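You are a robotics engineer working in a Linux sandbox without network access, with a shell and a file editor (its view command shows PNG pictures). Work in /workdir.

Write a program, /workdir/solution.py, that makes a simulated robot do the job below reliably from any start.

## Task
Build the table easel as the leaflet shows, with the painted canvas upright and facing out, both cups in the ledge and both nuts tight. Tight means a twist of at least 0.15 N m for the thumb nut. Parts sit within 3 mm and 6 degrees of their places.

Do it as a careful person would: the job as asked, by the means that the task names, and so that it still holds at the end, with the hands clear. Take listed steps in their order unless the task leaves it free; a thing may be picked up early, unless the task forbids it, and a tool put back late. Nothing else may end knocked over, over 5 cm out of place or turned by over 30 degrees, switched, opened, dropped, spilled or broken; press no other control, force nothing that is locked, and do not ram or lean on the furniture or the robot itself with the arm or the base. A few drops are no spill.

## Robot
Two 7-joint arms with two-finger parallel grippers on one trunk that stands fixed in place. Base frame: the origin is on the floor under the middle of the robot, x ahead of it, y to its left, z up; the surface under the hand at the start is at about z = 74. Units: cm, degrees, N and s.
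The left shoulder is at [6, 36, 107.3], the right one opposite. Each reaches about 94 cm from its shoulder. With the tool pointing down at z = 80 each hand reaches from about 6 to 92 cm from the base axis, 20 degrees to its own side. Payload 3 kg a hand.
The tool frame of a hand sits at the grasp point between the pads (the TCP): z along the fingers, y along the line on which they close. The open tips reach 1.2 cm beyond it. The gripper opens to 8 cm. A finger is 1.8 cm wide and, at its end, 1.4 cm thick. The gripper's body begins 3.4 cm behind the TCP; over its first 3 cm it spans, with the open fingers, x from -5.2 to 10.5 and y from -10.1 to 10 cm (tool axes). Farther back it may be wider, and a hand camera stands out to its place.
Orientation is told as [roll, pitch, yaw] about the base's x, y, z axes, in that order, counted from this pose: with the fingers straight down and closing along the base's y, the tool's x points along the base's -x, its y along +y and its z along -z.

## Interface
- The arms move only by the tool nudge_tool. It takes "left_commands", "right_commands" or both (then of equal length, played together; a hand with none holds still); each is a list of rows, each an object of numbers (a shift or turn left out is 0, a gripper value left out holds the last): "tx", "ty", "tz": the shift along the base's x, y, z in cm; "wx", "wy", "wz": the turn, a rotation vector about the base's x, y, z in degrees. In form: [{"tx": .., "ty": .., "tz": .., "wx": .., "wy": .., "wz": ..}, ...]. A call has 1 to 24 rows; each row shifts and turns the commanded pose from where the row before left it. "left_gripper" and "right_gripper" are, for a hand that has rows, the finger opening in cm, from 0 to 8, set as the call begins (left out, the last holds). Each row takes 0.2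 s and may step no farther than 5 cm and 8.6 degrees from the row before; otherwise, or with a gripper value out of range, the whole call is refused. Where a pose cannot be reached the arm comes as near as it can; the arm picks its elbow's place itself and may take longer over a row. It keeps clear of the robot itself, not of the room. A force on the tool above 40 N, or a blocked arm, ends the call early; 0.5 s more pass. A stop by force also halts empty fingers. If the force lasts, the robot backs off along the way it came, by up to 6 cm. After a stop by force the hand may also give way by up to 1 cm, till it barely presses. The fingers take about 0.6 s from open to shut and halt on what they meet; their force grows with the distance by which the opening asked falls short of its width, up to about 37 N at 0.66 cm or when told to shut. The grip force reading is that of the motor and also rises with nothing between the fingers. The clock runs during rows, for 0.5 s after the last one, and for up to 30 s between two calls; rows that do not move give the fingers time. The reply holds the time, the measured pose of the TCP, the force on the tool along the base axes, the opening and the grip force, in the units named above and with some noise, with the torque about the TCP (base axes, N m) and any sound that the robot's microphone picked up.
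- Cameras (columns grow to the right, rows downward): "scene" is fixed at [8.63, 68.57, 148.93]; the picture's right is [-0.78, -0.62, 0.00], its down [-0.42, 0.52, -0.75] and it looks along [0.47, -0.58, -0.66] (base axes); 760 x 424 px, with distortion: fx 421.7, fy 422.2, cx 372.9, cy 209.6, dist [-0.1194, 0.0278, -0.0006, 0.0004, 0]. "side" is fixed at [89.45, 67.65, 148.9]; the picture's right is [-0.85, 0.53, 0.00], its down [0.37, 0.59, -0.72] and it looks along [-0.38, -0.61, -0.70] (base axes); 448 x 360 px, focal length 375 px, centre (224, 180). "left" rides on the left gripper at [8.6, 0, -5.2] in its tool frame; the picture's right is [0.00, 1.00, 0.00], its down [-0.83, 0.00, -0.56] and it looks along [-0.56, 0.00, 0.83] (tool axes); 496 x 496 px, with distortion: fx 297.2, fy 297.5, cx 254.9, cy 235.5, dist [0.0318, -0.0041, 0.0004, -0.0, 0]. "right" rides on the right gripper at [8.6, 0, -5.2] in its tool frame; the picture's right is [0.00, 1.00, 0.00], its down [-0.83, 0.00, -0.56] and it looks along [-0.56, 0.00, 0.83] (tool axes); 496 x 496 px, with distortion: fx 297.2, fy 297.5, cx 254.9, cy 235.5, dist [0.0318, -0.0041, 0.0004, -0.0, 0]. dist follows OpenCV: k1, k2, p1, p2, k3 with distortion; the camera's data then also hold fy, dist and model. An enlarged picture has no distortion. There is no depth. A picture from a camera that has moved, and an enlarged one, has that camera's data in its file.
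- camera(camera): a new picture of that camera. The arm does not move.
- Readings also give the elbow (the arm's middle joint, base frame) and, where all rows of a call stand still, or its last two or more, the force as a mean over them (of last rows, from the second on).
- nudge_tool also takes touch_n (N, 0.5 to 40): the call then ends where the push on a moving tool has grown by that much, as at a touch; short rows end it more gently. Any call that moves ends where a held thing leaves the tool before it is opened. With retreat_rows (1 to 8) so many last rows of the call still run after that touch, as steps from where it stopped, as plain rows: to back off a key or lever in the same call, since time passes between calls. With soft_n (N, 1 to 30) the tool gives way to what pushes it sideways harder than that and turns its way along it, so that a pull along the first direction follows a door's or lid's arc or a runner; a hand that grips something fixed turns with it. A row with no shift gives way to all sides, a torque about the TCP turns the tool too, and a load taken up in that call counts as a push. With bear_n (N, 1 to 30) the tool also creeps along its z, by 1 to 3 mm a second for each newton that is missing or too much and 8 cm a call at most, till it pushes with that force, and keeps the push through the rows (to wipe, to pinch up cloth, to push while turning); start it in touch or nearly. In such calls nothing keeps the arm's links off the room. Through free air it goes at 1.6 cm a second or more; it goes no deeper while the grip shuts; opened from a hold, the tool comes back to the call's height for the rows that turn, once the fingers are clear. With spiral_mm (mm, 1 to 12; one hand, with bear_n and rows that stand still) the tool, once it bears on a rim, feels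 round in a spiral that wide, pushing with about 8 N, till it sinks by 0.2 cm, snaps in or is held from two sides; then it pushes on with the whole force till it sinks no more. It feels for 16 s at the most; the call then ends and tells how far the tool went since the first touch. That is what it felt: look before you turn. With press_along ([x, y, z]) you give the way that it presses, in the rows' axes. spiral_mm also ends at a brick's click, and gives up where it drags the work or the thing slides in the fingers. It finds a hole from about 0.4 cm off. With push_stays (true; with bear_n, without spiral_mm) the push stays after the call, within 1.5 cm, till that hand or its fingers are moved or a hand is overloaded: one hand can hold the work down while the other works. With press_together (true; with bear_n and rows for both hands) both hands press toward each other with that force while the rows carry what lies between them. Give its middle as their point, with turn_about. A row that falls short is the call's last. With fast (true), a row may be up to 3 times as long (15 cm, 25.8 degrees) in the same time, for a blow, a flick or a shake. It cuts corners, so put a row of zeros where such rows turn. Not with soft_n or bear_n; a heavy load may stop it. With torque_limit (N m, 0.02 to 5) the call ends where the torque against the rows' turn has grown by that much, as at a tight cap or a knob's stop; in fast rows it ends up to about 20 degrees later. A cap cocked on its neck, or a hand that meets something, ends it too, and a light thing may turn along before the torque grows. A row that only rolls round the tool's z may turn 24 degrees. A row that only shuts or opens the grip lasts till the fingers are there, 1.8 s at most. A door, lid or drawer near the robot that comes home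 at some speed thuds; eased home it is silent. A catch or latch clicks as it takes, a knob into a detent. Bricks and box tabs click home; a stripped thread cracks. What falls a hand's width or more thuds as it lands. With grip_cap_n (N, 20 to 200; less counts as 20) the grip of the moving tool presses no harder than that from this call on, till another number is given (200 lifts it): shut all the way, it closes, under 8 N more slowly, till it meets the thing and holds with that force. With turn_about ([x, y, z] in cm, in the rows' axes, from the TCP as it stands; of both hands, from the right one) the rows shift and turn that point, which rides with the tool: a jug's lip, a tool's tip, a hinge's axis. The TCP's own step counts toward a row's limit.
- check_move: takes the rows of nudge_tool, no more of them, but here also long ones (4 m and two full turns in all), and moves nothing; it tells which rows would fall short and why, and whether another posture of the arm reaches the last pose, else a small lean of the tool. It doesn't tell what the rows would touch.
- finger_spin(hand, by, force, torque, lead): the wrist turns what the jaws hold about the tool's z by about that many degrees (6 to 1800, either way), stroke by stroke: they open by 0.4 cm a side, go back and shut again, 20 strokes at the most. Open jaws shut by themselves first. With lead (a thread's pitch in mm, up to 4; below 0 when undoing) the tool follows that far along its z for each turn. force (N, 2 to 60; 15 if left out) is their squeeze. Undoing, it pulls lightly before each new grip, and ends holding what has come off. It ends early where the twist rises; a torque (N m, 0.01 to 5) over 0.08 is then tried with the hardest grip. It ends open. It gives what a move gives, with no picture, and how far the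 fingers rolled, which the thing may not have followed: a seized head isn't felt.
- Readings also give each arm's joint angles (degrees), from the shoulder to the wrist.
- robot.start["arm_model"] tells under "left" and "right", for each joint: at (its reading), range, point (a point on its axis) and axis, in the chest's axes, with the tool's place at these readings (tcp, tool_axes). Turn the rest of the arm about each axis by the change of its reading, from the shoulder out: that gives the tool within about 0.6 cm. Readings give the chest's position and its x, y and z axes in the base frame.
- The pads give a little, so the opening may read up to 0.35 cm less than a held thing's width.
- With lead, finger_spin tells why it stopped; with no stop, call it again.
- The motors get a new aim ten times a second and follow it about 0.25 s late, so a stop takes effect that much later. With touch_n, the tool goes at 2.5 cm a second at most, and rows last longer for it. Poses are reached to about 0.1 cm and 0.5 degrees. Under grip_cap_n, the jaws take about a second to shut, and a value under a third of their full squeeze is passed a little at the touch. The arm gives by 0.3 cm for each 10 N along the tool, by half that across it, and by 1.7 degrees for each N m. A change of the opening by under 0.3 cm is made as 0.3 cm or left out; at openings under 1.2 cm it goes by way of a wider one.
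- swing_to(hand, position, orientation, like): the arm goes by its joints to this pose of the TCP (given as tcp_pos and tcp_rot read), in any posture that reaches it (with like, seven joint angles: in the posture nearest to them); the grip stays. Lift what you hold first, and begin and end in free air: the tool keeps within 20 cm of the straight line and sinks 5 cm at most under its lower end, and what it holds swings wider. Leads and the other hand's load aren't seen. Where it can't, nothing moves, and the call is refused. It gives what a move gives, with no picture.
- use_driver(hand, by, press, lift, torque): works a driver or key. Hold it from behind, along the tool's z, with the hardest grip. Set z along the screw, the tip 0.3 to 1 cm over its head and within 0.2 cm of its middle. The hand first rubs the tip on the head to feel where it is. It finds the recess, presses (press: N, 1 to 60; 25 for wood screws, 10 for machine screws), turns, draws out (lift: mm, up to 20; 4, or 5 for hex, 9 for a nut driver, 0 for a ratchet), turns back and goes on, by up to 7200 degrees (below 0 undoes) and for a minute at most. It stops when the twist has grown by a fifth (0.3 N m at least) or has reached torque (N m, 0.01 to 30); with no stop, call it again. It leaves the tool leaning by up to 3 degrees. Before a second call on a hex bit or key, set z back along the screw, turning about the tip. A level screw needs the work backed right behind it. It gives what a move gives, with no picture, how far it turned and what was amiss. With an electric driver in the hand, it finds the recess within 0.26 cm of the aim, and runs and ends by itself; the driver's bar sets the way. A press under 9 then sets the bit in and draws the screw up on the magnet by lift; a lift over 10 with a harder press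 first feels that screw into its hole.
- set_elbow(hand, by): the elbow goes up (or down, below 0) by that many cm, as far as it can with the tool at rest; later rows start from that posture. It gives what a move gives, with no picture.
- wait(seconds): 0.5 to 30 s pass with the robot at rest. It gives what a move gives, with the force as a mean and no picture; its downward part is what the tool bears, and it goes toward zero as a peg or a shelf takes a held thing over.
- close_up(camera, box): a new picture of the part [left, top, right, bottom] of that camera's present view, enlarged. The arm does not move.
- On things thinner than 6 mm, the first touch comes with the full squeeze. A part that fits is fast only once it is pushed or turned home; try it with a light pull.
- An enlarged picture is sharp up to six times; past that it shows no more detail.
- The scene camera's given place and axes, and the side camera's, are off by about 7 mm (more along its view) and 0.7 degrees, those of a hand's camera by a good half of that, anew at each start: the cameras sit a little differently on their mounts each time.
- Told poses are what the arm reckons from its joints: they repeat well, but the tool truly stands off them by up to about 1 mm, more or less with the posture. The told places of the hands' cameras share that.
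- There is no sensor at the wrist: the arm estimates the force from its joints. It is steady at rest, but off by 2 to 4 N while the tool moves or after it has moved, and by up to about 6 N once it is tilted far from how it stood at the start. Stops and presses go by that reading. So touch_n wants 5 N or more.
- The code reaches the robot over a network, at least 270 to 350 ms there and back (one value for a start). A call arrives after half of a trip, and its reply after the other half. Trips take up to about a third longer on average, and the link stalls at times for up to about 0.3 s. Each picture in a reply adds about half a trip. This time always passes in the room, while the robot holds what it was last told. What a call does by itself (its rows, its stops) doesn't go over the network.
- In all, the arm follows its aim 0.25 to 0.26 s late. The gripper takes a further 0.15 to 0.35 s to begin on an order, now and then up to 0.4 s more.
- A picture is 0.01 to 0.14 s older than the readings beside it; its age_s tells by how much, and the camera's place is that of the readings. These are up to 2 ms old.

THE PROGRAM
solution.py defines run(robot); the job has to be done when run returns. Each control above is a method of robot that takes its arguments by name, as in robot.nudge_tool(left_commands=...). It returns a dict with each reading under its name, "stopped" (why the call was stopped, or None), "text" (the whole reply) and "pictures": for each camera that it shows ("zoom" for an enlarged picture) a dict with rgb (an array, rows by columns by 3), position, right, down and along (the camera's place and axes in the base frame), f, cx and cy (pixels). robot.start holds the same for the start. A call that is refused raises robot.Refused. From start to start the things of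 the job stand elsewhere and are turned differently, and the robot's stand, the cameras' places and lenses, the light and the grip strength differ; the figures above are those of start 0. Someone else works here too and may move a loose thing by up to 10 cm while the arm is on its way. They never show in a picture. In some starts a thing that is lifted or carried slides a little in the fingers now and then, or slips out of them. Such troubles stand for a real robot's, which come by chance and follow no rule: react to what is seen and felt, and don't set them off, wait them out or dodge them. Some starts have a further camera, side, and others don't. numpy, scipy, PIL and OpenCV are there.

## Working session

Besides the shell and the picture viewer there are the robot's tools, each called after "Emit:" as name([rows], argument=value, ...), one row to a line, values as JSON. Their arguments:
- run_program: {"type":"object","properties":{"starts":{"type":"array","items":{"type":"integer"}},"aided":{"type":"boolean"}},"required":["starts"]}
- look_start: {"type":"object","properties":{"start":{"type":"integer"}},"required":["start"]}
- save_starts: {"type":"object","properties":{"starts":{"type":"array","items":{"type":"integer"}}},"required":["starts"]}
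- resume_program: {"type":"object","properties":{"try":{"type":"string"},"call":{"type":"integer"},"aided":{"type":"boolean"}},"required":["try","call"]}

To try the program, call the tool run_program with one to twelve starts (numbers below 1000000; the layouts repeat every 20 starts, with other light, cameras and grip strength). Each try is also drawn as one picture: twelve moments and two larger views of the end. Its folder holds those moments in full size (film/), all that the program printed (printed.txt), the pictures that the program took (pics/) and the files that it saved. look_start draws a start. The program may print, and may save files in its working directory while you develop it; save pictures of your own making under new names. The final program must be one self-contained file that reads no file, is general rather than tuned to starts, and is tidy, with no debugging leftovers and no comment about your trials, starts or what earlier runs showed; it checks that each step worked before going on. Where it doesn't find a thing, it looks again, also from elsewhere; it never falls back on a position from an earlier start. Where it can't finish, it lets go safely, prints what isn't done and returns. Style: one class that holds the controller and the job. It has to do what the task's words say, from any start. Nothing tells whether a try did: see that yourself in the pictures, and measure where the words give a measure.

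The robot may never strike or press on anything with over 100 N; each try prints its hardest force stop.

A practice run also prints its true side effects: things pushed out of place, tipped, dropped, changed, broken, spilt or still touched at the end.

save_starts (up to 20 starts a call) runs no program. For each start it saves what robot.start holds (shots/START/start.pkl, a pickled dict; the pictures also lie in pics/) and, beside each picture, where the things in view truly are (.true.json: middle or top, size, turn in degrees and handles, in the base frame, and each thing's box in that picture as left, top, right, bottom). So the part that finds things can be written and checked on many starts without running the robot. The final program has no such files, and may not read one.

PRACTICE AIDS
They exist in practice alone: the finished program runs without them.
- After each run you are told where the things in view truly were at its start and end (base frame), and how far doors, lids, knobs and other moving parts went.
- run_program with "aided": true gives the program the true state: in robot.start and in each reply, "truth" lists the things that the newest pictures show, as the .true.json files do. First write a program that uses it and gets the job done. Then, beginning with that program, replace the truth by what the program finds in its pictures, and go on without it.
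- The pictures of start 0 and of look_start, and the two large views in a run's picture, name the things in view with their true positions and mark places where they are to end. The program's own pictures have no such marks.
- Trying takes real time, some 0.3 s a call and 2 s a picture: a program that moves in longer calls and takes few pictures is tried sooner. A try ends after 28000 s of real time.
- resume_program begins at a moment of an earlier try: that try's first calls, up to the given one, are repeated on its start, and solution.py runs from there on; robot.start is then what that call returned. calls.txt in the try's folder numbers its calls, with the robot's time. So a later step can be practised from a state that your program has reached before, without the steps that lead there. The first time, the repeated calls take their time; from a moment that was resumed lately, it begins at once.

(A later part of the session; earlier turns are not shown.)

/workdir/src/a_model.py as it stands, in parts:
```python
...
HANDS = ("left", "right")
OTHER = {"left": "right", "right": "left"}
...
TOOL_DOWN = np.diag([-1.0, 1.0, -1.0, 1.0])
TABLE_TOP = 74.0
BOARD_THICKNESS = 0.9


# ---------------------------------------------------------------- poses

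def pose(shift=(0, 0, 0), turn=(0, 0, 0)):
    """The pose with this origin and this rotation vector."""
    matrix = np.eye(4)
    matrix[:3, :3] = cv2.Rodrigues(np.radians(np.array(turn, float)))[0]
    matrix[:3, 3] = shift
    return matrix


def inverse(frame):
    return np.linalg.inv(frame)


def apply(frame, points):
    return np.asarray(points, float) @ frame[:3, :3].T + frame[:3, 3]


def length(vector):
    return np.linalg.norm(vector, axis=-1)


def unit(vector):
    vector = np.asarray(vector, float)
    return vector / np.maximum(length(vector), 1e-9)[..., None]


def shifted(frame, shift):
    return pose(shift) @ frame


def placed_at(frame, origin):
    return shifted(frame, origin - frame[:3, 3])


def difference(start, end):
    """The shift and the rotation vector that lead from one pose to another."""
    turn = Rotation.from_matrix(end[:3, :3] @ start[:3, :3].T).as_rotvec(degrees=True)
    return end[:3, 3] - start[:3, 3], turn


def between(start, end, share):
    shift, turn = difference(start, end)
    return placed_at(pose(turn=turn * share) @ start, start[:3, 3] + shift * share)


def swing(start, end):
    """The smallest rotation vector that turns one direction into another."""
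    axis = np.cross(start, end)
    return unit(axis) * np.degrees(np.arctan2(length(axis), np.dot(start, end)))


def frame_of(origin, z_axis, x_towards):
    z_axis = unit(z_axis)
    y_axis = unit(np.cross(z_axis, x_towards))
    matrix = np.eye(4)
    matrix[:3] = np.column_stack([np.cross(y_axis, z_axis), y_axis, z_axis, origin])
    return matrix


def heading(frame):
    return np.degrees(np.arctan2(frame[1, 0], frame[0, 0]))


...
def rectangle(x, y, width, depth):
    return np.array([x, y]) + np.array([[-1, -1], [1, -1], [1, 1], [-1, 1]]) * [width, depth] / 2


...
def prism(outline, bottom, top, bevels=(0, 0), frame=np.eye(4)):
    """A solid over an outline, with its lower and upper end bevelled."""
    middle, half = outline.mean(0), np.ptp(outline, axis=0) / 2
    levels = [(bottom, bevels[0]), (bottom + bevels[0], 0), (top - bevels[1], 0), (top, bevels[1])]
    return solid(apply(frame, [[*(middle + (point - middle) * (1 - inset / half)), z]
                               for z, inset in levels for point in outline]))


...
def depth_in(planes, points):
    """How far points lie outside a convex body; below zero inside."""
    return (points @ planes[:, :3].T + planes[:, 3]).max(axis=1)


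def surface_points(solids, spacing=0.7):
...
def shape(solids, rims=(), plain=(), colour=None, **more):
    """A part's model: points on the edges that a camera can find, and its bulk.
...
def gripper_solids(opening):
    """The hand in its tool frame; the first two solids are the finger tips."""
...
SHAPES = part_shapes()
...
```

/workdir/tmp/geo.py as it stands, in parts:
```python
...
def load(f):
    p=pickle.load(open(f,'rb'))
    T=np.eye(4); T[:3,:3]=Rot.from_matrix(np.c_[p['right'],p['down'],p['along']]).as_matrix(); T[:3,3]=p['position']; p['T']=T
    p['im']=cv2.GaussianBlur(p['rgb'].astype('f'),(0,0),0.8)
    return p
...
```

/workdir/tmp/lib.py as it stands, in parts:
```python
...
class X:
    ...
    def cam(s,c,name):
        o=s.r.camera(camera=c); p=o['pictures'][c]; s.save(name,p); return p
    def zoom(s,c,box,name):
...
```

```bash
cd /workdir; cat > src/b_motion.py <<'E'


class EaselBuilder:
    """The controller and the job. A step that goes wrong raises RuntimeError and is tried again."""

    def __init__(self, robot):
        self.robot = robot
        self.readings = robot.start
        self.arms = robot.start["arm_model"]
        self.chest = np.array(robot.start["chest position"])
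        self.lens = {hand: robot.start["pictures"][hand] for hand in HANDS}
        self.mount = {hand: inverse(self.tool(hand)) @ self.told_camera(self.lens[hand])
                      for hand in HANDS}
        self.mount_error = {hand: np.eye(4) for hand in HANDS}
        self.body_points = surface_points(HAND_BODY)
        self.finger_points = surface_points(gripper_solids(0)[1:4:2], 0.4)
        self.part_points = {kind: surface_points(SHAPES[kind].solids) for kind in SHAPES}
        self.random = np.random.default_rng(0)
        self.things = []
        self.base = None
        self.board = None

    # ------------------------------------------------------------ what is where

    def tool(self, hand):
        frame = pose(self.readings[f"{hand}_tcp_pos"])
        angles = self.readings[f"{hand}_tcp_rot"]
        frame[:3, :3] = Rotation.from_euler("xyz", angles, degrees=True).as_matrix()
        return frame @ TOOL_DOWN

    def opening(self, hand):
        return self.readings[f"{hand}_opening"]

    def add_thing(self, kind, place):
        """A thing's place counts from its carrier: the room (None), a hand or "base"."""
        self.things.append(Record(kind=kind, shape=SHAPES[kind], place=place, carrier=None))
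        return self.things[-1]

    def frame(self, carrier):
        if carrier in HANDS:
            return self.tool(carrier)
        return self.base.place if carrier == "base" else np.eye(4)

    def where(self, thing):
        return self.frame(thing.carrier) @ thing.place

    def hand_to(self, carrier, thing):
        thing.place = inverse(self.frame(carrier)) @ self.where(thing)
        thing.carrier = carrier

    def held(self, hand):
        return next((thing for thing in self.things if thing.carrier == hand), None)

    def loose(self, kind):
        return [thing for thing in self.things if thing.kind == kind and thing.carrier is None]

    def surface_under(self, point):
        local = np.abs(apply(inverse(self.board.place), point))
        return self.board.place[2, 3] + BOARD_THICKNESS * (local[0] < 41 and local[1] < 15)

    # ------------------------------------------------------------ reach and clearance

    def arm_pose(self, hand, joints):
        """The tool's pose and each joint's point and axis at these joint angles."""
        arm = self.arms[hand]
        frame, points, axes = pose(self.chest), [], []
        for point, axis, angle in zip(arm["point"], arm["axis"], joints - arm["at"]):
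            points.append(apply(frame, point))
            axes.append(frame[:3, :3] @ axis)
            turn = pose(turn=np.multiply(axis, angle))
            turn[:3, 3] = point - turn[:3, :3] @ point
            frame = frame @ turn
        tool = frame_of(arm["tcp"], arm["tool_axes"][2], arm["tool_axes"][0])
        return frame @ tool, np.array(points), np.array(axes)

    def lean_and_yaw(self, hand, tool):
        """Splits the tool's turn into a lean and a yaw within the last joint's range."""
        lean = swing(-Z, tool[:3, 2])
        yaw = heading(pose(turn=-lean) @ tool @ TOOL_DOWN)
        out = tool[:3, 3] - 20 * tool[:3, 2] - self.arms[hand]["point"][0]
        bearing = np.degrees(np.arctan2(out[1], out[0]))
        middle = bearing + SIDE[hand] * np.mean(self.arms[hand]["range"][6])
        return lean, middle + (yaw - middle + 180) % 360 - 180, bearing

    def posture(self, hand, tool):
        """Joint angles with the elbow up that reach this pose, or None."""
        low, high = np.transpose(self.arms[hand]["range"]) + np.array([[6], [-6]])
        low[3] += 28
        lean, yaw, bearing = self.lean_and_yaw(hand, tool)
        easy = np.array([-SIDE[hand] * bearing, 15, 0, 110, 0, 55, SIDE[hand] * (yaw - bearing)])
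        joints = np.clip(easy, low, high)
        for step in range(45):
            aim = pose(turn=-lean * max(0, 1 - step / 8)) @ tool
            now, points, axes = self.arm_pose(hand, joints)
            shift, turn = difference(now, placed_at(aim, tool[:3, 3]))
            if step > 10 and length(shift) < 0.1 and length(turn) < 0.3:
                return joints
            jacobian = np.vstack([np.radians(np.cross(axes, now[:3, 3] - points)).T, axes.T / 2])
            solver = jacobian.T @ np.linalg.inv(jacobian @ jacobian.T + 0.002 * np.eye(6))
            comfort = (np.clip(joints, low + 15, high - 15) - joints) * 0.5 + (easy - joints) * 0.03
            change = solver @ (np.r_[shift, turn / 2] - jacobian @ comfort) + comfort
            joints = np.clip(joints + change / max(1, np.abs(change).max() / 15), low, high)
        return None

    def strain(self, hand, tools):
        """A cost for how awkward these poses are for the arm; infinite out of reach."""
        low, high = np.transpose(self.arms[hand]["range"])
        worst = 0
        for tool in tools:
            joints = self.posture(hand, tool)
            if joints is None:
                return np.inf
            room = np.minimum(joints - low, high - joints) - [0, 0, 0, 30, 0, 0, 0]
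            worst = max(worst, (np.clip(1 - room / 35, 0, 1) ** 2).sum() + abs(joints[2]) / 100)
        return worst

    def hand_points(self, opening):
        finger = self.finger_points + opening / 2 * Y
        return np.concatenate([self.body_points, finger, finger * [1, -1, 1]])

    @staticmethod
    def bodies(solids, frame, owner=None):
        """Solids set at a pose, each with a sphere round it."""
        result = []
        for body in solids:
            corners = apply(frame, body.corners)
            middle = corners.mean(0)
            result.append(Record(planes=body.planes @ inverse(frame), corners=corners, owner=owner,
                                 middle=middle, radius=length(corners - middle).max()))
        return result

    def obstacles(self, without=(), hands=()):
        """The things in the room, and these hands."""
        bodies = [body for thing in self.things if not any(thing is t for t in without)
                  for body in self.bodies(thing.shape.solids, self.where(thing), thing)]
        for hand in hands:
            bodies += self.bodies(gripper_solids(self.opening(hand)), self.tool(hand), hand)
        return bodies

    @staticmethod
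    def clearance(points, bodies, floor=TABLE_TOP, enough=3.0):
        """How far these points stay from the table and from these bodies."""
        least = min(enough, points[:, 2].min() - floor)
        low, high = points.min(0) - enough, points.max(0) + enough
        for body in bodies:
            if (body.corners.max(0) > low).all() and (body.corners.min(0) < high).all():
                near = points[length(points - body.middle) < body.radius + enough]
                if len(near):
                    least = min(least, depth_in(body.planes, near).min())
        return least

    # ------------------------------------------------------------ moving

    def act(self, control, **arguments):
        """Calls a control of the robot; returns why it stopped, if it did."""
        try:
            reply = getattr(self.robot, control)(**arguments)
        except self.robot.Refused as refusal:
            raise RuntimeError(f"{control} was refused: {refusal}") from refusal
        self.readings = {**self.readings, **reply}
        return reply["stopped"]

    def follow(self, hand, path, step=3.5, grip=None, rest=0, **options):
        """Takes the tool through these poses; returns why it stopped, if it did."""
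        rows, last = [], self.tool(hand)
        for goal in path:
            shift, turn = difference(last, goal)
            count = int(max(length(shift) / step, length(turn) / 7)) + 1
            values = (np.r_[shift, turn] / count).tolist()
            rows += [dict(zip(("tx", "ty", "tz", "wx", "wy", "wz"), values))] * count
            last = goal
        rows += [{"tz": 0.0}] * rest
        if grip is not None:
            options[f"{hand}_gripper"] = float(min(grip, 8))
        for first in range(0, len(rows), 24):
            stopped = self.act("nudge_tool", **{f"{hand}_commands": rows[first:first + 24]},
                               **options)
            if stopped:
                return stopped
        return None

    def settle(self, hand, goal):
        """Takes out the small error that a move leaves."""
        for _ in range(3):
            shift, turn = difference(self.tool(hand), goal)
            if length(shift) < 0.035 and length(turn) < 0.2:
                break
            self.follow(hand, [goal], step=1, rest=1)

    def route(self, hand, goal, height):
        """Poses that rise to a height, cross over while turning, and come down on the goal."""
        start = self.tool(hand)
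        (lean0, yaw0, _), (lean1, yaw1, _) = (self.lean_and_yaw(hand, t) for t in (start, goal))
        first, last = (np.maximum(t[:3, 3], [-np.inf, -np.inf, height]) for t in (start, goal))
        count = int(max(length(last - first) / 3.3,
                        (abs(yaw1 - yaw0) + length(lean1 - lean0)) / 6.8)) + 1
        across = [pose(first + (last - first) * s, lean0 + (lean1 - lean0) * s)
                  @ pose(turn=(yaw0 + (yaw1 - yaw0) * s) * Z) @ TOOL_DOWN
                  for s in np.linspace(0, 1, count + 1)]
        rise, fall = int((first[2] - start[2, 3] + 3) / 3.2), int((last[2] - goal[2, 3] + 3) / 3.2)
        return ([between(start, across[0], k / rise) for k in range(1, rise)] + across
                + [between(across[-1], goal, k / fall) for k in range(1, fall)] + [goal] * (fall > 0))

    def travel(self, hand, goal, grip=None):
        """Goes to a pose by the lowest route that is clear of everything known."""
        load = self.held(hand)
        points = self.hand_points(max(self.opening(hand), min(grip or 0, 8)))
        if load:
            points = np.concatenate([points, apply(load.place, self.part_points[load.kind])])
        bodies = self.obstacles([load], [OTHER[hand]])
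        start = self.tool(hand)
        ends = [self.clearance(apply(tool, points), bodies) for tool in (start, goal)]
        lowest = min(start[2, 3], goal[2, 3])
        for height in [0, *np.arange(lowest + 4, 135, 4)]:
            path = self.route(hand, goal, height)
            for tool in path:
                away = [length(tool[:3, 3] - t[:3, 3]) + length(difference(t, tool)[1]) / 10
                        for t in (start, goal)]
                needed = min(2.5, *(end - 0.15 + 0.1 * far for end, far in zip(ends, away)))
                if self.clearance(apply(tool, points), bodies) < needed:
                    break
            else:
                break
        else:
            raise RuntimeError("there is no clear route")
        stopped = self.follow(hand, path, grip=grip)
        shift, turn = difference(self.tool(hand), goal)
        if stopped or length(shift) > 1 or length(turn) > 4:
            raise RuntimeError(f"the {hand} hand did not arrive ({stopped or 'out of reach'})")

    def park(self, hand):
        """Puts a hand out of the other one's way."""
        goal = pose((40, 52 * SIDE[hand], 112)) @ TOOL_DOWN
        if length(self.tool(hand)[:3, 3] - goal[:3, 3]) > 3:
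            self.travel(hand, goal)
E
cat > src/c_vision.py <<'E'

    # ------------------------------------------------------------ pictures

    @staticmethod
    def told_camera(picture):
        return frame_of(picture["position"], picture["along"], picture["right"])

    def camera(self, view):
        return view.told @ self.mount_error[view.hand]

    @staticmethod
    def project(lens, local):
        """Pixels of points that are given in the camera's frame."""
        return local[..., :2] / np.maximum(local[..., 2:], 0.5) * lens["f"] + [lens["cx"], lens["cy"]]

    def snap(self, hand, points=None, margin=1.0):
        """A picture from a hand's camera, enlarged to these points if any are given."""
        lens = self.lens[hand]
        size = np.array(lens["rgb"].shape[1::-1])
        low, high = np.zeros(2), size
        if points is not None:
            camera = self.tool(hand) @ self.mount[hand] @ self.mount_error[hand]
            local = apply(inverse(camera), points)
            pixels = np.clip(self.project(lens, local), 0, size)
            side = np.ptp(pixels, axis=0).max() + 2 * margin * lens["f"] / np.median(length(local))
            side = np.clip(side, size.min() / 5, size.min())
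            low = np.clip((pixels.min(0) + pixels.max(0) - side) / 2, 0, size - side)
            high = low + side
        box = [int(value) for value in (*low, *high)]
        return self.view_of(hand, self.robot.close_up(camera=hand, box=box)["pictures"]["zoom"])

    def view_of(self, hand, picture):
        """A picture with its edges and colours, and what stood in view when it was taken."""
        rgb = cv2.GaussianBlur(picture["rgb"].astype(np.float32), (0, 0), 0.9)
        red, green, blue = np.moveaxis(rgb + 1, 2, 0)
        channels = np.dstack([rgb.mean(2), 0.8 * (red - blue), 0.8 * (green - (red + blue) / 2)])
        told = self.told_camera(picture)
        frames = {carrier: self.frame(carrier) for carrier in (None, *HANDS)}
        frames[hand] = told @ inverse(self.mount[hand])
        view = Record(
            hand=hand, lens=picture, told=told, frames=frames, brightness=channels[..., 0],
            slopes=[cv2.Sobel(channels, -1, dx, 1 - dx, scale=1 / 8) for dx in (1, 0)],
            warmth=np.log(red / blue), greenness=np.log(green * green / (red * blue)) / 2,
            hands=self.bodies(gripper_solids(self.opening(hand))[:-1], frames[hand])
            + self.bodies(gripper_solids(self.opening(OTHER[hand])), frames[OTHER[hand]]))
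        view.green = (view.greenness > 0.1) & (green > 1.04 * red)
        view.warm = (view.warmth > 0.36) & (red > 1.03 * green)
        return view

    def blockers(self, view, without=None):
        """What may hide something in this view."""
        bodies = list(view.hands)
        for thing in self.things:
            if thing is not without and thing is not self.board:
                frame = self.base.place if thing.carrier == "base" else view.frames[thing.carrier]
                bodies += self.bodies(thing.shape.solids, frame @ thing.place)
        return bodies

    @staticmethod
    def hidden(points, eye, bodies, margin):
        """Which points have a body, grown by the margin, between them and the eye."""
        result = np.zeros(len(points), bool)
        rays = eye - points
        for body in bodies:
            share = np.clip(((body.middle - points) * rays).sum(1) / (rays * rays).sum(1), 0, 1)
            near = length(points + rays * share[:, None] - body.middle) < body.radius + 0.5
            if near.any():
                rate = rays[near] @ body.planes[:, :3].T + 1e-9
                cross = (margin - points[near] @ body.planes[:, :3].T - body.planes[:, 3]) / rate
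                result[near] |= (np.where(rate < 0, cross, 0).max(1).clip(0)
                                 < np.where(rate > 0, cross, 1).min(1).clip(None, 1))
        return result

    # ------------------------------------------------------------ fitting a model to pictures

    def edge_points(self, model, place, view, camera, blockers):
        """The model's edge points that show in a view, and how each moves across its edge."""
        eye = camera[:3, 3]
        facing = (model.normals * unit(apply(inverse(place), eye) - model.points)[:, None]).sum(2)
        outline = (facing.max(1) > 0) & (facing.min(1) <= 0)
        keep = np.flatnonzero(outline | (model.sharp & (facing.min(1) > 0) & (facing.max(1) > 0.15)))
        points = apply(place, model.points[keep])
        local = apply(inverse(camera), points)
        pixels = self.project(view.lens, local)
        ahead = apply(inverse(camera) @ place, model.points[keep] + 0.01 * model.along[keep])
        along = (self.project(view.lens, ahead) - pixels) * local[:, 2:] / view.lens["f"] / 0.01
        seen = ((pixels > 4) & (pixels < np.array(view.warm.shape[::-1]) - 5)).all(1)
        seen &= (local[:, 2] > 2) & (length(along) > 0.25)
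        seen &= ~self.hidden(points, eye, self.bodies(model.solids, place), -0.02)
        seen[seen] = ~self.hidden(points[seen], eye, blockers, 0.1)
        across, local = unit(along[seen])[:, ::-1] * [1, -1], local[seen]
        rate = np.column_stack([across, -(across * local[:, :2]).sum(1) / local[:, 2]])
        edge = model.edge[keep[seen]]
        return Record(points=points[seen], pixels=pixels[seen], across=across,
                      rate=rate * view.lens["f"] / local[:, 2:] @ camera[:3, :3].T,
                      scale=view.lens["f"] / local[:, 2], index=keep[seen],
                      weight=np.minimum(1, 4 / np.bincount(edge)[edge]) ** 0.5)

    @staticmethod
    def edge_profiles(view, marks, reach, colour):
        """How strong an edge the picture has at each pixel step across the model's edges."""
        across = marks.across[:, None]
        along = across[..., ::-1] * [1, -1]
        spots = marks.pixels[:, None] + np.arange(-reach, reach + 1)[:, None] * across

        def sample(image, offset):
            return cv2.remap(image, (spots + offset).astype(np.float32), None, cv2.INTER_LINEAR)

        dx, dy = (sum(sample(s, k * along) for k in (-2, 0, 2)) / 3 for s in view.slopes)
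        strength = length(dx * across[..., :1] + dy * across[..., 1:])
        strength -= 1.2 * length(dx * along[..., :1] + dy * along[..., 1:])
        if colour == "warm":
            warm = view.warm.astype(np.float32)
            strength *= np.maximum(sample(warm, 3 * across), sample(warm, -3 * across))
        return strength.clip(0)

    @staticmethod
    def motion_rates(marks, frame):
        """Pixels that each edge point moves per cm and per degree along a frame's axes."""
        spin = np.radians(np.cross(marks.points - frame[:3, 3], marks.rate))
        return np.hstack([marks.rate @ frame[:3, :3], spin @ frame[:3, :3]])

    def best_alignment(self, profiles, rates, weights, middle):
        """The change, in standard deviations, that puts most edge points on edges."""
        reach = profiles.shape[1] // 2
        response = profiles / (profiles + 4)
        rows = np.arange(len(profiles))[:, None]
        mean, spread = np.zeros(len(middle)), np.eye(len(middle))
        for width in np.geomspace(max(reach / 8, 1.5), 1, 6):
            wide = ndimage.maximum_filter1d(response, 2 * int(width) + 1, axis=1)
            wide = (ndimage.gaussian_filter1d(wide, width, axis=1) + response / 3) * weights[:, None]
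            trials = self.random.multivariate_normal(mean, spread, 700, method="cholesky")
            trials[0], trials[1] = mean, 0
            columns = np.clip(np.rint(rates @ trials.T).astype(int) + reach, 0, 2 * reach)
            scores = wide[rows, columns].sum(0) / weights.sum()
            best = trials[np.argsort(0.003 * ((trials - middle) ** 2).sum(1) - scores)[:25]]
            mean, spread = best[:8].mean(0), 1.3 * np.cov(best.T) + 0.04 * spread
        return best[0]

    @staticmethod
    def nearest_edges(profiles):
        """Offset and strength of the edge that lies nearest the middle of each profile."""
        steps = np.arange(1, profiles.shape[1] - 1) - profiles.shape[1] // 2
        before, here, after = profiles[:, :-2], profiles[:, 1:-1], profiles[:, 2:]
        merit = np.where((here >= before) & (here > after), here, 0) * np.exp(-steps ** 2 / 8)
        pick = (np.arange(len(profiles)), merit.argmax(1))
        bend = np.minimum(before[pick] - 2 * here[pick] + after[pick], -1e-6)
        offset = steps[pick[1]] + np.clip((before[pick] - after[pick]) / bend / 2, -1, 1)
        return offset, here[pick] * (merit[pick] > 0)

    def fit(self, thing, views, slack, axes=np.eye(4), search=True, calibrate=False):
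        """The thing's place that agrees best with the edges in the views.

        slack: how far off it may be, in cm and degrees along the axes. With calibrate, the
        camera's mount is fitted too. The result's support is the share of the edges found.
        """
        model = thing.shape
        pivot = placed_at(axes, apply(thing.place, model.middle)) if thing.carrier is None else axes
        blockers = [self.blockers(view, thing) for view in views]
        slack = np.r_[slack, [0.4] * 6 * calibrate, [0.04] * 3 * len(views)]
        state, searches = np.zeros(len(slack)), 2 * search
        for step in range(searches + 5):
            change = state * slack
            place = pivot @ pose(change[:3], change[3:6]) @ inverse(pivot) @ thing.place
            remount = pose(change[6:9], change[9:12]) if calibrate else np.eye(4)
            marks, rates = [], []
            for number, view in enumerate(views):
                wobble = slice(len(slack) - 3 * number - 3, len(slack) - 3 * number)
                camera = shifted(self.camera(view) @ remount, change[wobble] * (len(views) > 2))
                frame = view.frames[thing.carrier]
                marks.append(self.edge_points(model, frame @ place, view, camera, blockers[number]))
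                rate = np.zeros((len(marks[-1].points), len(slack)))
                rate[:, :6] = self.motion_rates(marks[-1], frame @ pivot)
                if calibrate:
                    rate[:, 6:12] = -self.motion_rates(marks[-1], camera)
                rate[:, wobble] = -marks[-1].rate * (len(views) > 2)
                rates.append(rate * slack)
            rates = np.concatenate(rates)
            if len(rates) < 8:
                return Record(place=thing.place, support=0, supports=[0] * len(views), found=0)
            narrow = 0.3 ** step
            reach = int(np.clip(2.5 * narrow * np.median(length(rates)), 6, 90))
            profiles = np.concatenate([
                self.edge_profiles(view, mark, reach if step < searches else 5, model.colour)
                for view, mark in zip(views, marks) if len(mark.points)])
            weights = np.concatenate([mark.weight for mark in marks])
            if step < searches:
                free = 12 if calibrate else 6
                state[:free] += narrow * self.best_alignment(
                    profiles, narrow * rates[:, :free], weights, -state[:free] / narrow * (step == 0))
                continue
            offsets, strengths = self.nearest_edges(profiles)
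            tolerance = 0.6 + 0.008 * np.concatenate([mark.scale for mark in marks])
            trust = weights * strengths / (strengths + 5) / (0.6 * tolerance) ** 2
            update = np.zeros(len(state))
            for _ in range(4):
                misses = (offsets - rates @ update) / tolerance
                heavy = rates.T * (trust / (1 + misses ** 2) ** 1.5)
                normal = heavy @ rates + np.eye(len(state))
                update = np.linalg.solve(normal, heavy @ offsets - state)
            state += update
        found = weights * (np.abs(misses) < 1.3) * np.minimum(1, strengths / 2.5)
        cuts = np.cumsum([len(mark.points) for mark in marks])[:-1]
        return Record(place=place, remount=remount, found=found.sum(), marks=marks,
                      support=found.sum() / weights.sum(),
                      doubt=np.sqrt(np.diag(np.linalg.inv(normal)))[:6] * slack[:6],
                      supports=[part.sum() / max(whole.sum(), 4) for part, whole in
                                zip(np.split(found, cuts), np.split(weights, cuts))])
E
cat > src/devtools.py <<'E'
import sys,pickle,json,glob,os,time
def load_src(names=None):
    src=''.join(open(f).read() for f in sorted(glob.glob('/workdir/src/[a-m]_*.py')))
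    g={'__name__':'sol'}; exec(compile(src,'/workdir/tmp/joined.py','exec'),g); open('/workdir/tmp/joined.py','w').write(src); return g
class FakeRobot:
    class Refused(Exception): pass
    def __init__(s,i): s.start=pickle.load(open(f'/workdir/shots/{i%20}/start.pkl','rb'))
E
cat > tmp/t1.py <<'E'
import sys; sys.path.insert(0,'src')
from devtools import *
globals().update(load_src()); np.set_printoptions(precision=3,suppress=True,linewidth=150)
b=EaselBuilder(FakeRobot(0))
print(b.mount['left'],b.mount['right'])
for h in HANDS: print(difference(b.arm_pose(h,np.array(b.readings[h+'_joint angles']))[0],b.tool(h)))
t=time.time(); print(b.posture('left',b.tool('left')),b.posture('left',pose((62,8,110),(0,-35,0))@TOOL_DOWN),time.time()-t)
d='runs/006_start0/'
def V(n,h):
    p=pickle.load(open(d+n+'.pkl','rb')); b.readings=dict(b.readings); b.readings[OTHER[h]+'_tcp_pos']=[40,52*SIDE[OTHER[h]],150]; return b.view_of(h,p)
base=b.add_thing('base',pose((57.1,10.5,74.9),(0,0,-176)))
for h,names in (('left',['L0','L1','L2','L5','L7']),('right',['R0','R1','R2','R3','R4'])):
    vs=[V(n,h) for n in names]
    t=time.time(); f=b.fit(base,vs,[.5,.5,.3,.3,.3,2],calibrate=True); print(time.time()-t,f.support,np.round(f.supports,2),difference(np.eye(4),f.remount),difference(np.eye(4),f.place),f.doubt)
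    b.mount_error[h]=f.remount
for k,p,names in [('ledge',pose((58.9,37.8,74.9),(0,0,76)),['Le']),('upright',pose((45.1,32.3,75.8),(0,0,2))@pose(turn=(90,0,0))@pose((0,0,-10.5)),['U']),('upright',pose((45.1,32.3,75.8),(0,0,2))@pose(turn=(90,0,0))@pose((0,0,-10.5)),['U','d4','d5','d6']),
   ('stretcher',pose((49.9,28.9,75.8),(0,0,-88))@pose(turn=(90,0,0))@pose((0,0,-.3)),['U','d7']),('brace',pose((42.8,-15,75.6),(0,0,2))@frame_of((0,0,0),-Y,Z)@pose((0,0.05,-1.5)),['e0','e1']),('rail',pose((56.8,-14.4,74.9),(0,0,-88)),['e5','e6']),('nut',pose((50.2,-4.6,74.9)),['e2']),('cup',pose((59.7,-28.6,74.9)),['e3']),('canvas',pose((65,-14.7,74.9),(0,0,-88)),['e6'])]:
    vs=[V(n,'right' if n[0]=='e' else 'left') for n in names]
    th=Record(kind=k,shape=SHAPES[k],place=shifted(p,(.3,-.3,0)),carrier=None)
    t=time.time(); f=b.fit(th,vs,[.5,.5,.3,2,2,3]); print(k,'%.2fs'%(time.time()-t),np.round(f.supports,2),*difference(p@pose(th.shape.middle),f.place@pose(th.shape.middle)),f.doubt)
E
python3 tmp/t1.py
```

```text
[[ 0.    -0.827 -0.562  8.7  ]
 [ 1.    -0.001  0.001  0.06 ]
 [-0.001 -0.562  0.827 -5.23 ]
 [ 0.     0.     0.     1.   ]] [[-0.001 -0.827 -0.562  8.69 ]
 [ 1.    -0.    -0.001  0.019]
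 [ 0.    -0.562  0.827 -5.19 ]
 [ 0.     0.     0.     1.   ]]
(array([-0.013,  0.026, -0.027]), array([ 0.002,  0.042, -0.052]))
(array([ 0.031, -0.048,  0.01 ]), array([0.022, 0.004, 0.015]))
[ 22.856   9.953   0.001 105.149  -0.007  64.891  22.861] [ 31.414   0.745  -3.81  123.522 -34.088  28.205  54.027] 0.019823312759399414
0.6249823570251465 0.9803304015212212 [0.99 0.96 0.96 0.99 1.  ] (array([-0.175, -0.128,  0.043]), array([ 0.081,  0.148, -0.024])) (array([56.766, 10.919, 74.93 ]), array([  -0.024,    0.144, -178.033])) [0.02  0.02  0.077 0.034 0.045 0.122]
0.6099526882171631 0.9831089243552134 [0.99 0.96 0.99 0.98 1.  ] (array([ 0.17 , -0.202, -0.488]), array([0.013, 0.237, 0.03 ])) (array([56.795, 10.8  , 74.971]), array([  -0.09 ,    0.174, -178.037])) [0.021 0.02  0.089 0.038 0.036 0.159]
ledge 0.09s [1.] [-0.1    0.147  0.061] [ 0.068 -0.346  0.387] [0.008 0.005 0.012 0.158 0.49  0.02 ]
upright 0.03s [0.9] [-0.108  0.061 -0.145] [ 1.111 -0.549 -0.312] [0.015 0.029 0.04  0.656 1.272 0.043]
upright 0.15s [0.9  0.96 0.64 0.97] [-0.104  0.079  0.015] [ 0.18  -0.113 -0.292] [0.021 0.021 0.034 0.129 0.19  0.035]
stretcher 0.10s [0.7  0.99] [-0.128  0.083  0.041] [ 0.242  0.117 -0.339] [0.005 0.004 0.014 0.096 0.29  0.048]
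brace 0.11s [0.88 0.67] [-0.027 -0.003  0.027] [ 0.095 -0.    -0.669] [0.003 0.003 0.008 0.15  0.209 0.066]
rail 0.09s [0.99 0.95] [-0.031  0.006  0.015] [ 0.079 -0.236 -0.353] [0.004 0.004 0.012 0.189 0.251 0.052]
nut 0.04s [0.9] [ 0.056 -0.029  0.124] [ 0.122 -7.284 -1.689] [0.01  0.009 0.044 0.614 0.359 1.28 ]
cup 0.06s [0.88] [-0.145 -0.055  0.262] [ 0.176 -0.835  0.737] [0.009 0.006 0.022 0.082 0.086 0.718]
canvas 0.05s [0.87] [-0.071  0.035 -0.056] [ 0.133  0.294 -0.325] [0.011 0.005 0.015 0.059 0.07  0.082]
```

```bash
cd /workdir; cat > src/d_find.py <<'E'

    # ------------------------------------------------------------ finding the parts

    def survey(self, shift=(0, 0, 0)):
        """Pictures of the whole table from above."""
        views = []
        for hand in HANDS:
            if not self.held(hand):
                self.park(OTHER[hand])
                for spot in SURVEY_SPOTS[hand]:
                    tool = pose(turn=24 * Y) @ TOOL_DOWN
                    self.travel(hand, placed_at(tool @ self.mount[hand], np.add(spot, shift))
                                @ inverse(self.mount[hand]), grip=8)
                    views.append(self.snap(hand))
        return views

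    def plans(self, views, layer, height, masked=True):
        """Each view's layer laid on the table's grid at a height; NaN where it is hidden."""
        cells = np.dstack([*np.meshgrid(*GRID, indexing="ij"), np.full(GRID_SIZE, height)])
        result = []
        for view in views:
            to_camera = inverse(self.camera(view))
            covered = np.zeros(view.warm.shape, np.uint8)
            for body in self.blockers(view) if masked else view.hands:
                local = apply(to_camera, body.corners)
                if local[:, 2].min() > 1:
                    outline = cv2.convexHull(self.project(view.lens, local).astype(np.int32))
                    cv2.fillConvexPoly(covered, outline, 1)
            image = np.where(cv2.dilate(covered, np.ones((7, 7))), np.nan, layer(view))
            pixels = self.project(view.lens, apply(to_camera, cells)).astype(np.float32)
            result.append(cv2.remap(image.astype(np.float32), pixels, None, cv2.INTER_LINEAR,
                                    borderValue=np.nan))
        return np.array(result)

    @staticmethod
    def merged(plans, unseen=0.2):
        count = np.isfinite(plans).sum(0)
        return np.where(count, np.nansum(plans, 0) / np.maximum(count, 1), unseen).astype(np.float32)

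    @staticmethod
    def stencil(solids, frame, border):
        """Weights that add up a plan inside these solids' outline and subtract it just outside."""
        outlines = [apply(frame, body.corners)[:, 1::-1] / CELL for body in solids]
        half = int(max(np.abs(outline).max() for outline in outlines) + border / CELL + 3)
        inside = np.zeros((2 * half + 1,) * 2, np.uint8)
        for outline in outlines:
            fine = np.rint((outline + half) * 16).astype(np.int32)
            cv2.fillConvexPoly(inside, cv2.convexHull(fine), 1, shift=4)
        distance = cv2.distanceTransform(1 - inside, cv2.DIST_L2, 3) * CELL
        ring = (distance > 0.2) & (distance < border)
        return (inside / inside.sum() - ring / ring.sum()).astype(np.float32)

    @staticmethod
    def peaks(score, count, gap):
        """The places and values of a plan's highest hills."""
        tops = np.argwhere(score == ndimage.maximum_filter(score, int(gap / CELL)))
        tops = tops[np.argsort(-score[tuple(tops.T)])[:count]]
        return [(np.array([GRID[0][i], GRID[1][j], 0]), score[i, j]) for i, j in tops]

    @staticmethod
    def resting(model, up, yaw, spot=(0, 0, 0)):
        """The part's pose with this axis up, its middle over the spot and its foot at it."""
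        frame = pose(turn=yaw * Z) @ pose(turn=180 * X if up[2] < -0.9 else swing(up, Z))
        middle, foot = apply(frame, model.middle), apply(frame, model.corners)[:, 2].min()
        return shifted(frame, np.subtract(spot, [*middle[:2], foot]))

    def matches(self, model, up, plan, allowed, border=1.0, yaws=None):
        """The best places for the part's outline in a plan, each with its score."""
        if yaws is None:
            yaws = np.linspace(0, 360, 2 * int(12 + 2 * model.size), endpoint=False)
        found = []
        for yaw in yaws:
            kernel = self.stencil(model.solids, self.resting(model, up, yaw), border)
            score = cv2.filter2D(plan, -1, kernel, borderType=cv2.BORDER_REPLICATE) * allowed
            found += [(value, yaw, spot) for spot, value in self.peaks(score, 3, 3)]
        chosen = []
        for value, yaw, spot in sorted(found, key=lambda match: -match[0]):
            if len(chosen) < 4 and value > 0.3 and not any(
                    length(spot - s) < 2 and abs((yaw - y + 180) % 360 - 180) < 25 + 400 * (
                        len(model.turns) > 4) for _, y, s in chosen):
                chosen.append((value, yaw, spot))
        return chosen

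    def nearest_views(self, views, point, count=3):
        def offside(view):
            pixel = self.project(view.lens, apply(inverse(self.camera(view)), point))
            return length(pixel - np.array(view.warm.shape[::-1]) * [0.5, 0.4])
        return sorted(views, key=offside)[:count]

    def best_guess(self, kind, guesses, views, slack):
        """Fits the part from each guessed place and keeps the fit with the most support."""
        best = Record(merit=0, support=0)
        for value, place in guesses:
            trial = Record(kind=kind, shape=SHAPES[kind], place=place, carrier=None)
            near = self.nearest_views(views, apply(place, trial.shape.middle))
            result = self.fit(trial, near, slack)
            result.merit = value * result.support * min(1, result.found / 15)
            best = max(best, result, key=lambda fit: fit.merit)
        return best

    def find_furniture(self, views):
        """Finds the table's green top, the parts board on it and the leaflet behind that."""
        green = self.merged(self.plans(views, lambda view: view.green, TABLE_TOP), 0)
        patches = ndimage.label(ndimage.binary_opening(green > 0.6, iterations=3))[0]
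        large = (np.bincount(patches.ravel()) * CELL ** 2 > 100)[patches] & (patches > 0)
        if not large.any():
            raise RuntimeError("the table is not in view")
        self.table = cv2.fillConvexPoly(np.zeros(GRID_SIZE, np.uint8), cv2.convexHull(
            np.argwhere(large)[:, ::-1].astype(np.int32)), 1)
        found = self.matches(SHAPES["board"], Z, 1 - green, self.table, 3, range(-120, -59))
        board = self.best_guess("board", [
            (value, pose(spot + TABLE_TOP * Z, yaw * Z)) for value, yaw, spot in found[:1]],
            views, [0.7, 0.7, 0.05, 0.01, 0.01, 0.7])
        if board.support < 0.2:
            raise RuntimeError("the parts board is not in view")
        self.board = self.add_thing("board", board.place)
        white = self.merged(self.plans(views, self.whiteness, TABLE_TOP), 0)
        foot = Record(solids=[prism(rectangle(0, 0, 42, 6), 0, 1)], middle=np.zeros(3), turns=[0],
                      corners=np.zeros((1, 3)))
        found = self.matches(foot, Z, 1 - green + white, self.table, 3, range(-120, -59, 2))
        for _, yaw, spot in found:
            if apply(inverse(self.board.place), spot)[1] > 18:
                self.add_thing("leaflet", pose(spot + TABLE_TOP * Z, yaw * Z) @ pose(-3 * Y))
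                break

    @staticmethod
    def whiteness(view):
        return (view.brightness > 1.3 * np.median(view.brightness)) & ~view.warm & ~view.green

    def spot_part(self, kind, views):
        """The best place for one more part of this kind in the survey, or None."""
        model, guesses = SHAPES[kind], []
        allowed = cv2.dilate(self.table, np.ones((9, 9)))
        for up in model.rests:
            top = TABLE_TOP + BOARD_THICKNESS + np.ptp(model.corners @ up)
            if model.colour == "white":
                plan = self.merged(self.plans(views, self.whiteness, top)) ** 3
            else:
                plan = self.merged(self.plans(views, lambda view: view.warm, top - 0.3))
            for value, yaw, spot in self.matches(model, up, plan, allowed,
                                                 yaws=[0] if len(model.turns) > 4 else None):
                guesses.append((value, self.resting(model, up, yaw,
                                                    spot + self.surface_under(spot) * Z)))
        guesses = sorted(guesses, key=lambda guess: -guess[0])[:6]
        best = self.best_guess(kind, guesses, views, [0.4, 0.4, 0.3, 2, 2, 3])
        return best.place if best.support > 0.45 else None

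    def glints(self, views):
        """Places where something small and grey, such as a steel cup, stands out on the table."""
        def corners(view):
            strength = cv2.cornerMinEigenVal(view.brightness / np.median(view.brightness), 5)
            return np.sqrt(strength.clip(0)) * (1 - cv2.dilate(np.uint8(view.warm), np.ones((9, 9))))

        plans = self.plans(views, corners, TABLE_TOP + 2.7)
        seen = np.isfinite(plans)
        blurred = np.array([cv2.GaussianBlur(plan, (0, 0), 1 / CELL) for plan in np.nan_to_num(plans)])
        score = np.exp(self.merged(np.where(seen, np.log(blurred + 1e-3), np.nan), -7))
        score -= cv2.medianBlur(cv2.resize(score, None, fx=0.2, fy=0.2), 5).repeat(5, 0).repeat(5, 1) * 2
        return self.peaks(score * cv2.dilate(self.table, np.ones((13, 13))), 8, 5)
E
python3 - <<'E'
import re
s=open('/workdir/src/a_model.py').read()
s=s.replace('''BOARD_THICKNESS = 0.9
''','''BOARD_THICKNESS = 0.9
CELL = 0.35
GRID_SIZE = (260, 420)
GRID = (12 + CELL * np.arange(GRID_SIZE[0]), -62 + CELL * np.arange(GRID_SIZE[1]))
SURVEY_SPOTS = {"left": [(44, 46, 122), (64, 38, 122), (44, 14, 122)],
                "right": [(44, -20, 122), (62, -24, 122), (64, 2, 122)]}
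''')
open('/workdir/src/a_model.py','w').write(s)
s=open('/workdir/src/b_motion.py').read()
s=s.replace("        self.board = None\n","        self.board = None\n        self.table = None\n")
open('/workdir/src/b_motion.py','w').write(s)
E
cat > src/build.py <<'E'
import sys,glob
src=''.join(open(f).read() for f in sorted(glob.glob('/workdir/src/[a-m]_*.py')))
for n in sys.argv[1:]: src+='\n\n'+open(f'/workdir/src/{n}.py').read()
compile(src,'solution.py','exec')
open('/workdir/solution.py','w').write(src)
E
cat > src/x_survey.py <<'E'
import pickle
def run(robot):
    b=EaselBuilder(robot)
    v=b.survey()
    pickle.dump([(x.hand,x.lens,x.frames) for x in v],open('survey.pkl','wb'))
    P=[];Q=[]
    for i in range(6):
        b.act('wait',seconds=0.5); P.append(np.r_[b.readings['right_tcp_pos'],b.readings['right_tcp_rot']])
        p=robot.close_up(camera='right',box=[0,0,40,40])['pictures']['zoom']; Q.append(np.r_[p['position'],np.degrees(p['along'])])
    print(np.std(P,0).round(3),np.std(Q,0).round(3))
    T=b.tool('right'); z=[]
    for i in range(6):
        b.act('nudge_tool',right_commands=[{'tx':0.03,'wz':0.1}]); z.append(np.concatenate(difference(T,b.tool('right')))[[0,5]])
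    print(np.round(z,2).T.tolist())
E
python3 src/build.py x_survey
```

```text
(no output)
```

Emit:
run_program(starts=[10,12,15,19], aided=true)

```text
start 10: the program crashed; ended at 26 s after 13 calls; force stops 0; side effects: none; picture: runs/008_start10/film.png
truly, at the start (base frame, cm): easel base middle [60.1, 12.1, 76.2], turned -90.0 degrees; front stretcher middle [55.6, 34.0, 75.8], turned -90.0 degrees; upright middle [45.9, 37.5, 75.8], turned -155.0 degrees; corner brace middle [47.4, -2.0, 75.6], turned -110.0 degrees; corner brace middle [47.4, -9.7, 75.6], turned -110.0 degrees; upright middle [50.9, 37.5, 75.8], turned -155.0 degrees; corner brace middle [47.5, -17.4, 75.6], turned -110.0 degrees; corner brace middle [47.5, -25.1, 75.6], turned -110.0 degrees; canvas ledge middle [73.7, 39.2, 75.7], turned 65.0 degrees; painted canvas middle [69.7, -9.9, 82.4], turned -90.0 degrees; clamp rail middle [61.5, -9.4, 75.8], turned -90.0 degrees; dipper cup middle [75.9, 5.8, 75.7], turned 18.0 degrees; dipper cup middle [39.0, 8.6, 75.5], turned 93.0 degrees; thumb nut middle [47.6, 5.9, 75.5], turned -43.0 degrees; thumb nut middle [55.4, 0.4, 75.5], turned -7.0 degrees; long grey parts board middle [58.1, 12.1, 75.0], turned -90.0 degrees
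truly, at the end (base frame, cm): easel base middle [60.1, 12.1, 76.2], turned -90.0 degrees; front stretcher middle [55.6, 34.0, 75.8], turned -90.0 degrees; upright middle [45.9, 37.5, 75.8], turned -155.0 degrees; corner brace middle [47.4, -2.0, 75.6], turned -110.0 degrees; corner brace middle [47.4, -9.7, 75.6], turned -110.0 degrees; upright middle [50.9, 37.5, 75.8], turned -155.0 degrees; corner brace middle [47.5, -17.4, 75.6], turned -110.0 degrees; corner brace middle [47.5, -25.1, 75.6], turned -110.0 degrees; canvas ledge middle [73.7, 39.2, 75.7], turned 65.0 degrees; painted canvas middle [69.7, -9.9, 82.4], turned -90.0 degrees; clamp rail middle [61.5, -9.4, 75.8], turned -90.0 degrees; dipper cup middle [75.9, 5.8, 75.7], turned 18.0 degrees; dipper cup middle [39.0, 8.6, 75.5], turned 93.0 degrees; thumb nut middle [47.6, 5.9, 75.5], turned -43.0 degrees; thumb nut middle [55.4, 0.4, 75.5], turned -7.0 degrees; leaflet middle [94.2, 4.5, 87.3], turned -89.0 degrees
Traceback (most recent call last):
  File "solution.py", line 897, in run
    v=b.survey()
  File "solution.py", line 744, in survey
    self.travel(hand, placed_at(tool @ self.mount[hand], np.add(spot, shift))
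    ~~~~~~~~~~~^^^^^^^^^^^^^^^^^^^^^^^^^^^^^^^^^^^^^^^^^^^^^^^^^^^^^^^^^^^^^^
  File "solution.py", line 518, in travel
    raise RuntimeError(f"the {hand} hand did not arrive ({stopped or 'out of reach'})")
RuntimeError: the right hand did not arrive (out of reach)

start 12: the program crashed; ended at 26 s after 13 calls; force stops 0; side effects: none; picture: runs/008_start12/film.png
truly, at the start (base frame, cm): easel base middle [44.4, 17.8, 76.2], turned -88.0 degrees; front stretcher middle [46.2, 40.0, 75.8], turned -90.0 degrees; upright middle [36.5, 43.5, 75.8], turned -130.0 degrees; corner brace middle [37.8, 4.0, 75.6], turned -109.0 degrees; corner brace middle [37.8, -3.7, 75.6], turned -109.0 degrees; upright middle [41.5, 43.5, 75.8], turned -130.0 degrees; corner brace middle [37.8, -11.4, 75.6], turned -109.0 degrees; corner brace middle [37.8, -19.1, 75.6], turned -109.0 degrees; canvas ledge middle [64.9, 34.2, 75.6], turned -77.0 degrees; painted canvas middle [60.0, -4.0, 82.4], turned -90.0 degrees; clamp rail middle [51.8, -3.5, 75.8], turned -90.0 degrees; dipper cup middle [65.2, 2.0, 76.1], turned 24.0 degrees; dipper cup middle [49.9, -15.9, 76.6], turned -152.0 degrees; thumb nut middle [43.5, 5.2, 75.5], turned 121.0 degrees; thumb nut middle [44.7, -1.5, 75.5], turned 90.0 degrees; yellow t-shirt middle [70.7, -40.4, 76.8], its own corners (two of the hem, then the upper outer ends) [[77.0, -42.2, 74.2], [74.1, -33.5, 74.2], [71.1, -30.8, 74.1], [75.1, -48.6, 74.1]], the middle of its top edge [60.7, -38.3, 74.2], 20% lying open
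truly, at the end (base frame, cm): easel base middle [44.4, 17.8, 76.2], turned -88.0 degrees; front stretcher middle [46.2, 40.0, 75.8], turned -90.0 degrees; upright middle [36.5, 43.5, 75.8], turned -130.0 degrees; corner brace middle [37.8, 4.0, 75.6], turned -109.0 degrees; corner brace middle [37.8, -3.7, 75.6], turned -109.0 degrees; upright middle [41.5, 43.5, 75.8], turned -130.0 degrees; corner brace middle [37.8, -11.4, 75.6], turned -109.0 degrees; corner brace middle [37.8, -19.1, 75.6], turned -109.0 degrees; canvas ledge middle [64.9, 34.2, 75.6], turned -77.0 degrees; painted canvas middle [60.0, -4.0, 82.4], turned -90.0 degrees; clamp rail middle [51.8, -3.5, 75.8], turned -90.0 degrees; dipper cup middle [65.2, 2.0, 76.1], turned 24.0 degrees; dipper cup middle [49.9, -15.9, 76.6], turned -152.0 degrees; thumb nut middle [43.5, 5.2, 75.5], turned 121.0 degrees; thumb nut middle [44.7, -1.5, 75.5], turned 90.0 degrees; leaflet middle [85.6, 3.4, 87.3], turned -88.0 degrees
Traceback (most recent call last):
  File "solution.py", line 897, in run
    v=b.survey()
  File "solution.py", line 744, in survey
    self.travel(hand, placed_at(tool @ self.mount[hand], np.add(spot, shift))
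    ~~~~~~~~~~~^^^^^^^^^^^^^^^^^^^^^^^^^^^^^^^^^^^^^^^^^^^^^^^^^^^^^^^^^^^^^^
  File "solution.py", line 518, in travel
    raise RuntimeError(f"the {hand} hand did not arrive ({stopped or 'out of reach'})")
RuntimeError: the right hand did not arrive (out of reach)

start 15: the program crashed; ended at 28 s after 13 calls; force stops 0; side effects: none; picture: runs/008_start15/film.png
truly, at the start (base frame, cm): easel base middle [68.5, 6.7, 76.1], turned -172.0 degrees; front stretcher middle [54.9, 28.5, 75.8], turned -89.0 degrees; upright middle [45.1, 31.8, 75.8], turned -166.0 degrees; corner brace middle [47.2, -7.7, 75.6], turned -112.0 degrees; corner brace middle [47.4, -15.4, 75.6], turned -112.0 degrees; upright middle [50.1, 31.9, 75.8], turned -166.0 degrees; corner brace middle [47.5, -23.1, 75.6], turned -112.0 degrees; corner brace middle [47.7, -30.8, 75.6], turned -112.0 degrees; canvas ledge middle [65.6, 32.7, 75.8], turned -77.0 degrees; painted canvas middle [69.6, -15.2, 82.4], turned -89.0 degrees; clamp rail middle [61.4, -14.9, 75.8], turned -89.0 degrees; dipper cup middle [62.8, -33.8, 76.6], turned 10.0 degrees; dipper cup middle [53.5, -38.9, 75.5], turned -3.0 degrees; thumb nut middle [49.0, 3.2, 75.5], turned 158.0 degrees; thumb nut middle [54.3, -13.0, 75.5], turned 91.0 degrees; folded white t-shirt middle [53.7, -51.9, 77.1], turned -89.0 degrees
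truly, at the end (base frame, cm): easel base middle [68.5, 6.7, 76.1], turned -172.0 degrees; front stretcher middle [54.9, 28.5, 75.8], turned -89.0 degrees; upright middle [45.1, 31.8, 75.8], turned -166.0 degrees; corner brace middle [47.2, -7.7, 75.6], turned -112.0 degrees; corner brace middle [47.4, -15.4, 75.6], turned -112.0 degrees; upright middle [50.1, 31.9, 75.8], turned -166.0 degrees; corner brace middle [47.5, -23.1, 75.6], turned -112.0 degrees; corner brace middle [47.7, -30.8, 75.6], turned -112.0 degrees; canvas ledge middle [65.6, 32.7, 75.8], turned -77.0 degrees; painted canvas middle [69.6, -15.2, 82.4], turned -89.0 degrees; clamp rail middle [61.4, -14.9, 75.8], turned -89.0 degrees; dipper cup middle [62.8, -33.8, 76.6], turned 10.0 degrees; dipper cup middle [53.5, -38.9, 75.5], turned -3.0 degrees; thumb nut middle [49.0, 3.2, 75.5], turned 158.0 degrees; thumb nut middle [54.3, -13.0, 75.5], turned 91.0 degrees; leaflet middle [91.2, -0.1, 87.3], turned -94.0 degrees
Traceback (most recent call last):
  File "solution.py", line 897, in run
    v=b.survey()
  File "solution.py", line 744, in survey
    self.travel(hand, placed_at(tool @ self.mount[hand], np.add(spot, shift))
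    ~~~~~~~~~~~^^^^^^^^^^^^^^^^^^^^^^^^^^^^^^^^^^^^^^^^^^^^^^^^^^^^^^^^^^^^^^
  File "solution.py", line 518, in travel
    raise RuntimeError(f"the {hand} hand did not arrive ({stopped or 'out of reach'})")
RuntimeError: the right hand did not arrive (out of reach)

start 19: the program crashed; ended at 26 s after 13 calls; force stops 0; side effects: none; picture: runs/008_start19/film.png
truly, at the start (base frame, cm): easel base middle [46.2, 22.0, 76.2], turned -90.0 degrees; front stretcher middle [41.9, 44.0, 75.8], turned -90.0 degrees; upright middle [32.2, 47.5, 75.8], turned -165.0 degrees; corner brace middle [33.4, 8.0, 75.6], turned -111.0 degrees; corner brace middle [33.4, 0.3, 75.6], turned -111.0 degrees; upright middle [37.2, 47.5, 75.8], turned -165.0 degrees; corner brace middle [33.4, -7.4, 75.6], turned -111.0 degrees; corner brace middle [33.4, -15.1, 75.6], turned -111.0 degrees; canvas ledge middle [60.4, 44.9, 75.7], turned -178.0 degrees; painted canvas middle [55.7, 0.0, 82.4], turned -90.0 degrees; clamp rail middle [47.5, 0.5, 75.8], turned -90.0 degrees; dipper cup middle [27.3, 15.9, 75.7], turned -2.0 degrees; dipper cup middle [46.1, -12.1, 76.6], turned 54.0 degrees; thumb nut middle [40.4, 8.5, 75.5], turned 90.0 degrees; thumb nut middle [40.4, 2.5, 75.5], turned 90.0 degrees; long grey parts board middle [44.2, 22.0, 75.0], turned -90.0 degrees
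truly, at the end (base frame, cm): easel base middle [46.2, 22.0, 76.2], turned -90.0 degrees; front stretcher middle [41.9, 44.0, 75.8], turned -90.0 degrees; upright middle [32.2, 47.5, 75.8], turned -165.0 degrees; corner brace middle [33.4, 8.0, 75.6], turned -111.0 degrees; corner brace middle [33.4, 0.3, 75.6], turned -111.0 degrees; upright middle [37.2, 47.5, 75.8], turned -165.0 degrees; corner brace middle [33.4, -7.4, 75.6], turned -111.0 degrees; corner brace middle [33.4, -15.1, 75.6], turned -111.0 degrees; canvas ledge middle [60.4, 44.9, 75.7], turned -178.0 degrees; painted canvas middle [55.7, 0.0, 82.4], turned -90.0 degrees; clamp rail middle [47.5, 0.5, 75.8], turned -90.0 degrees; dipper cup middle [27.3, 15.9, 75.7], turned -2.0 degrees; dipper cup middle [46.1, -12.1, 76.6], turned 54.0 degrees; thumb nut middle [40.4, 8.5, 75.5], turned 90.0 degrees; thumb nut middle [40.4, 2.5, 75.5], turned 90.0 degrees; leaflet middle [78.9, 11.3, 87.3], turned -90.0 degrees
Traceback (most recent call last):
  File "solution.py", line 897, in run
    v=b.survey()
  File "solution.py", line 744, in survey
    self.travel(hand, placed_at(tool @ self.mount[hand], np.add(spot, shift))
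    ~~~~~~~~~~~^^^^^^^^^^^^^^^^^^^^^^^^^^^^^^^^^^^^^^^^^^^^^^^^^^^^^^^^^^^^^^
  File "solution.py", line 518, in travel
    raise RuntimeError(f"the {hand} hand did not arrive ({stopped or 'out of reach'})")
RuntimeError: the right hand did not arrive (out of reach)
```

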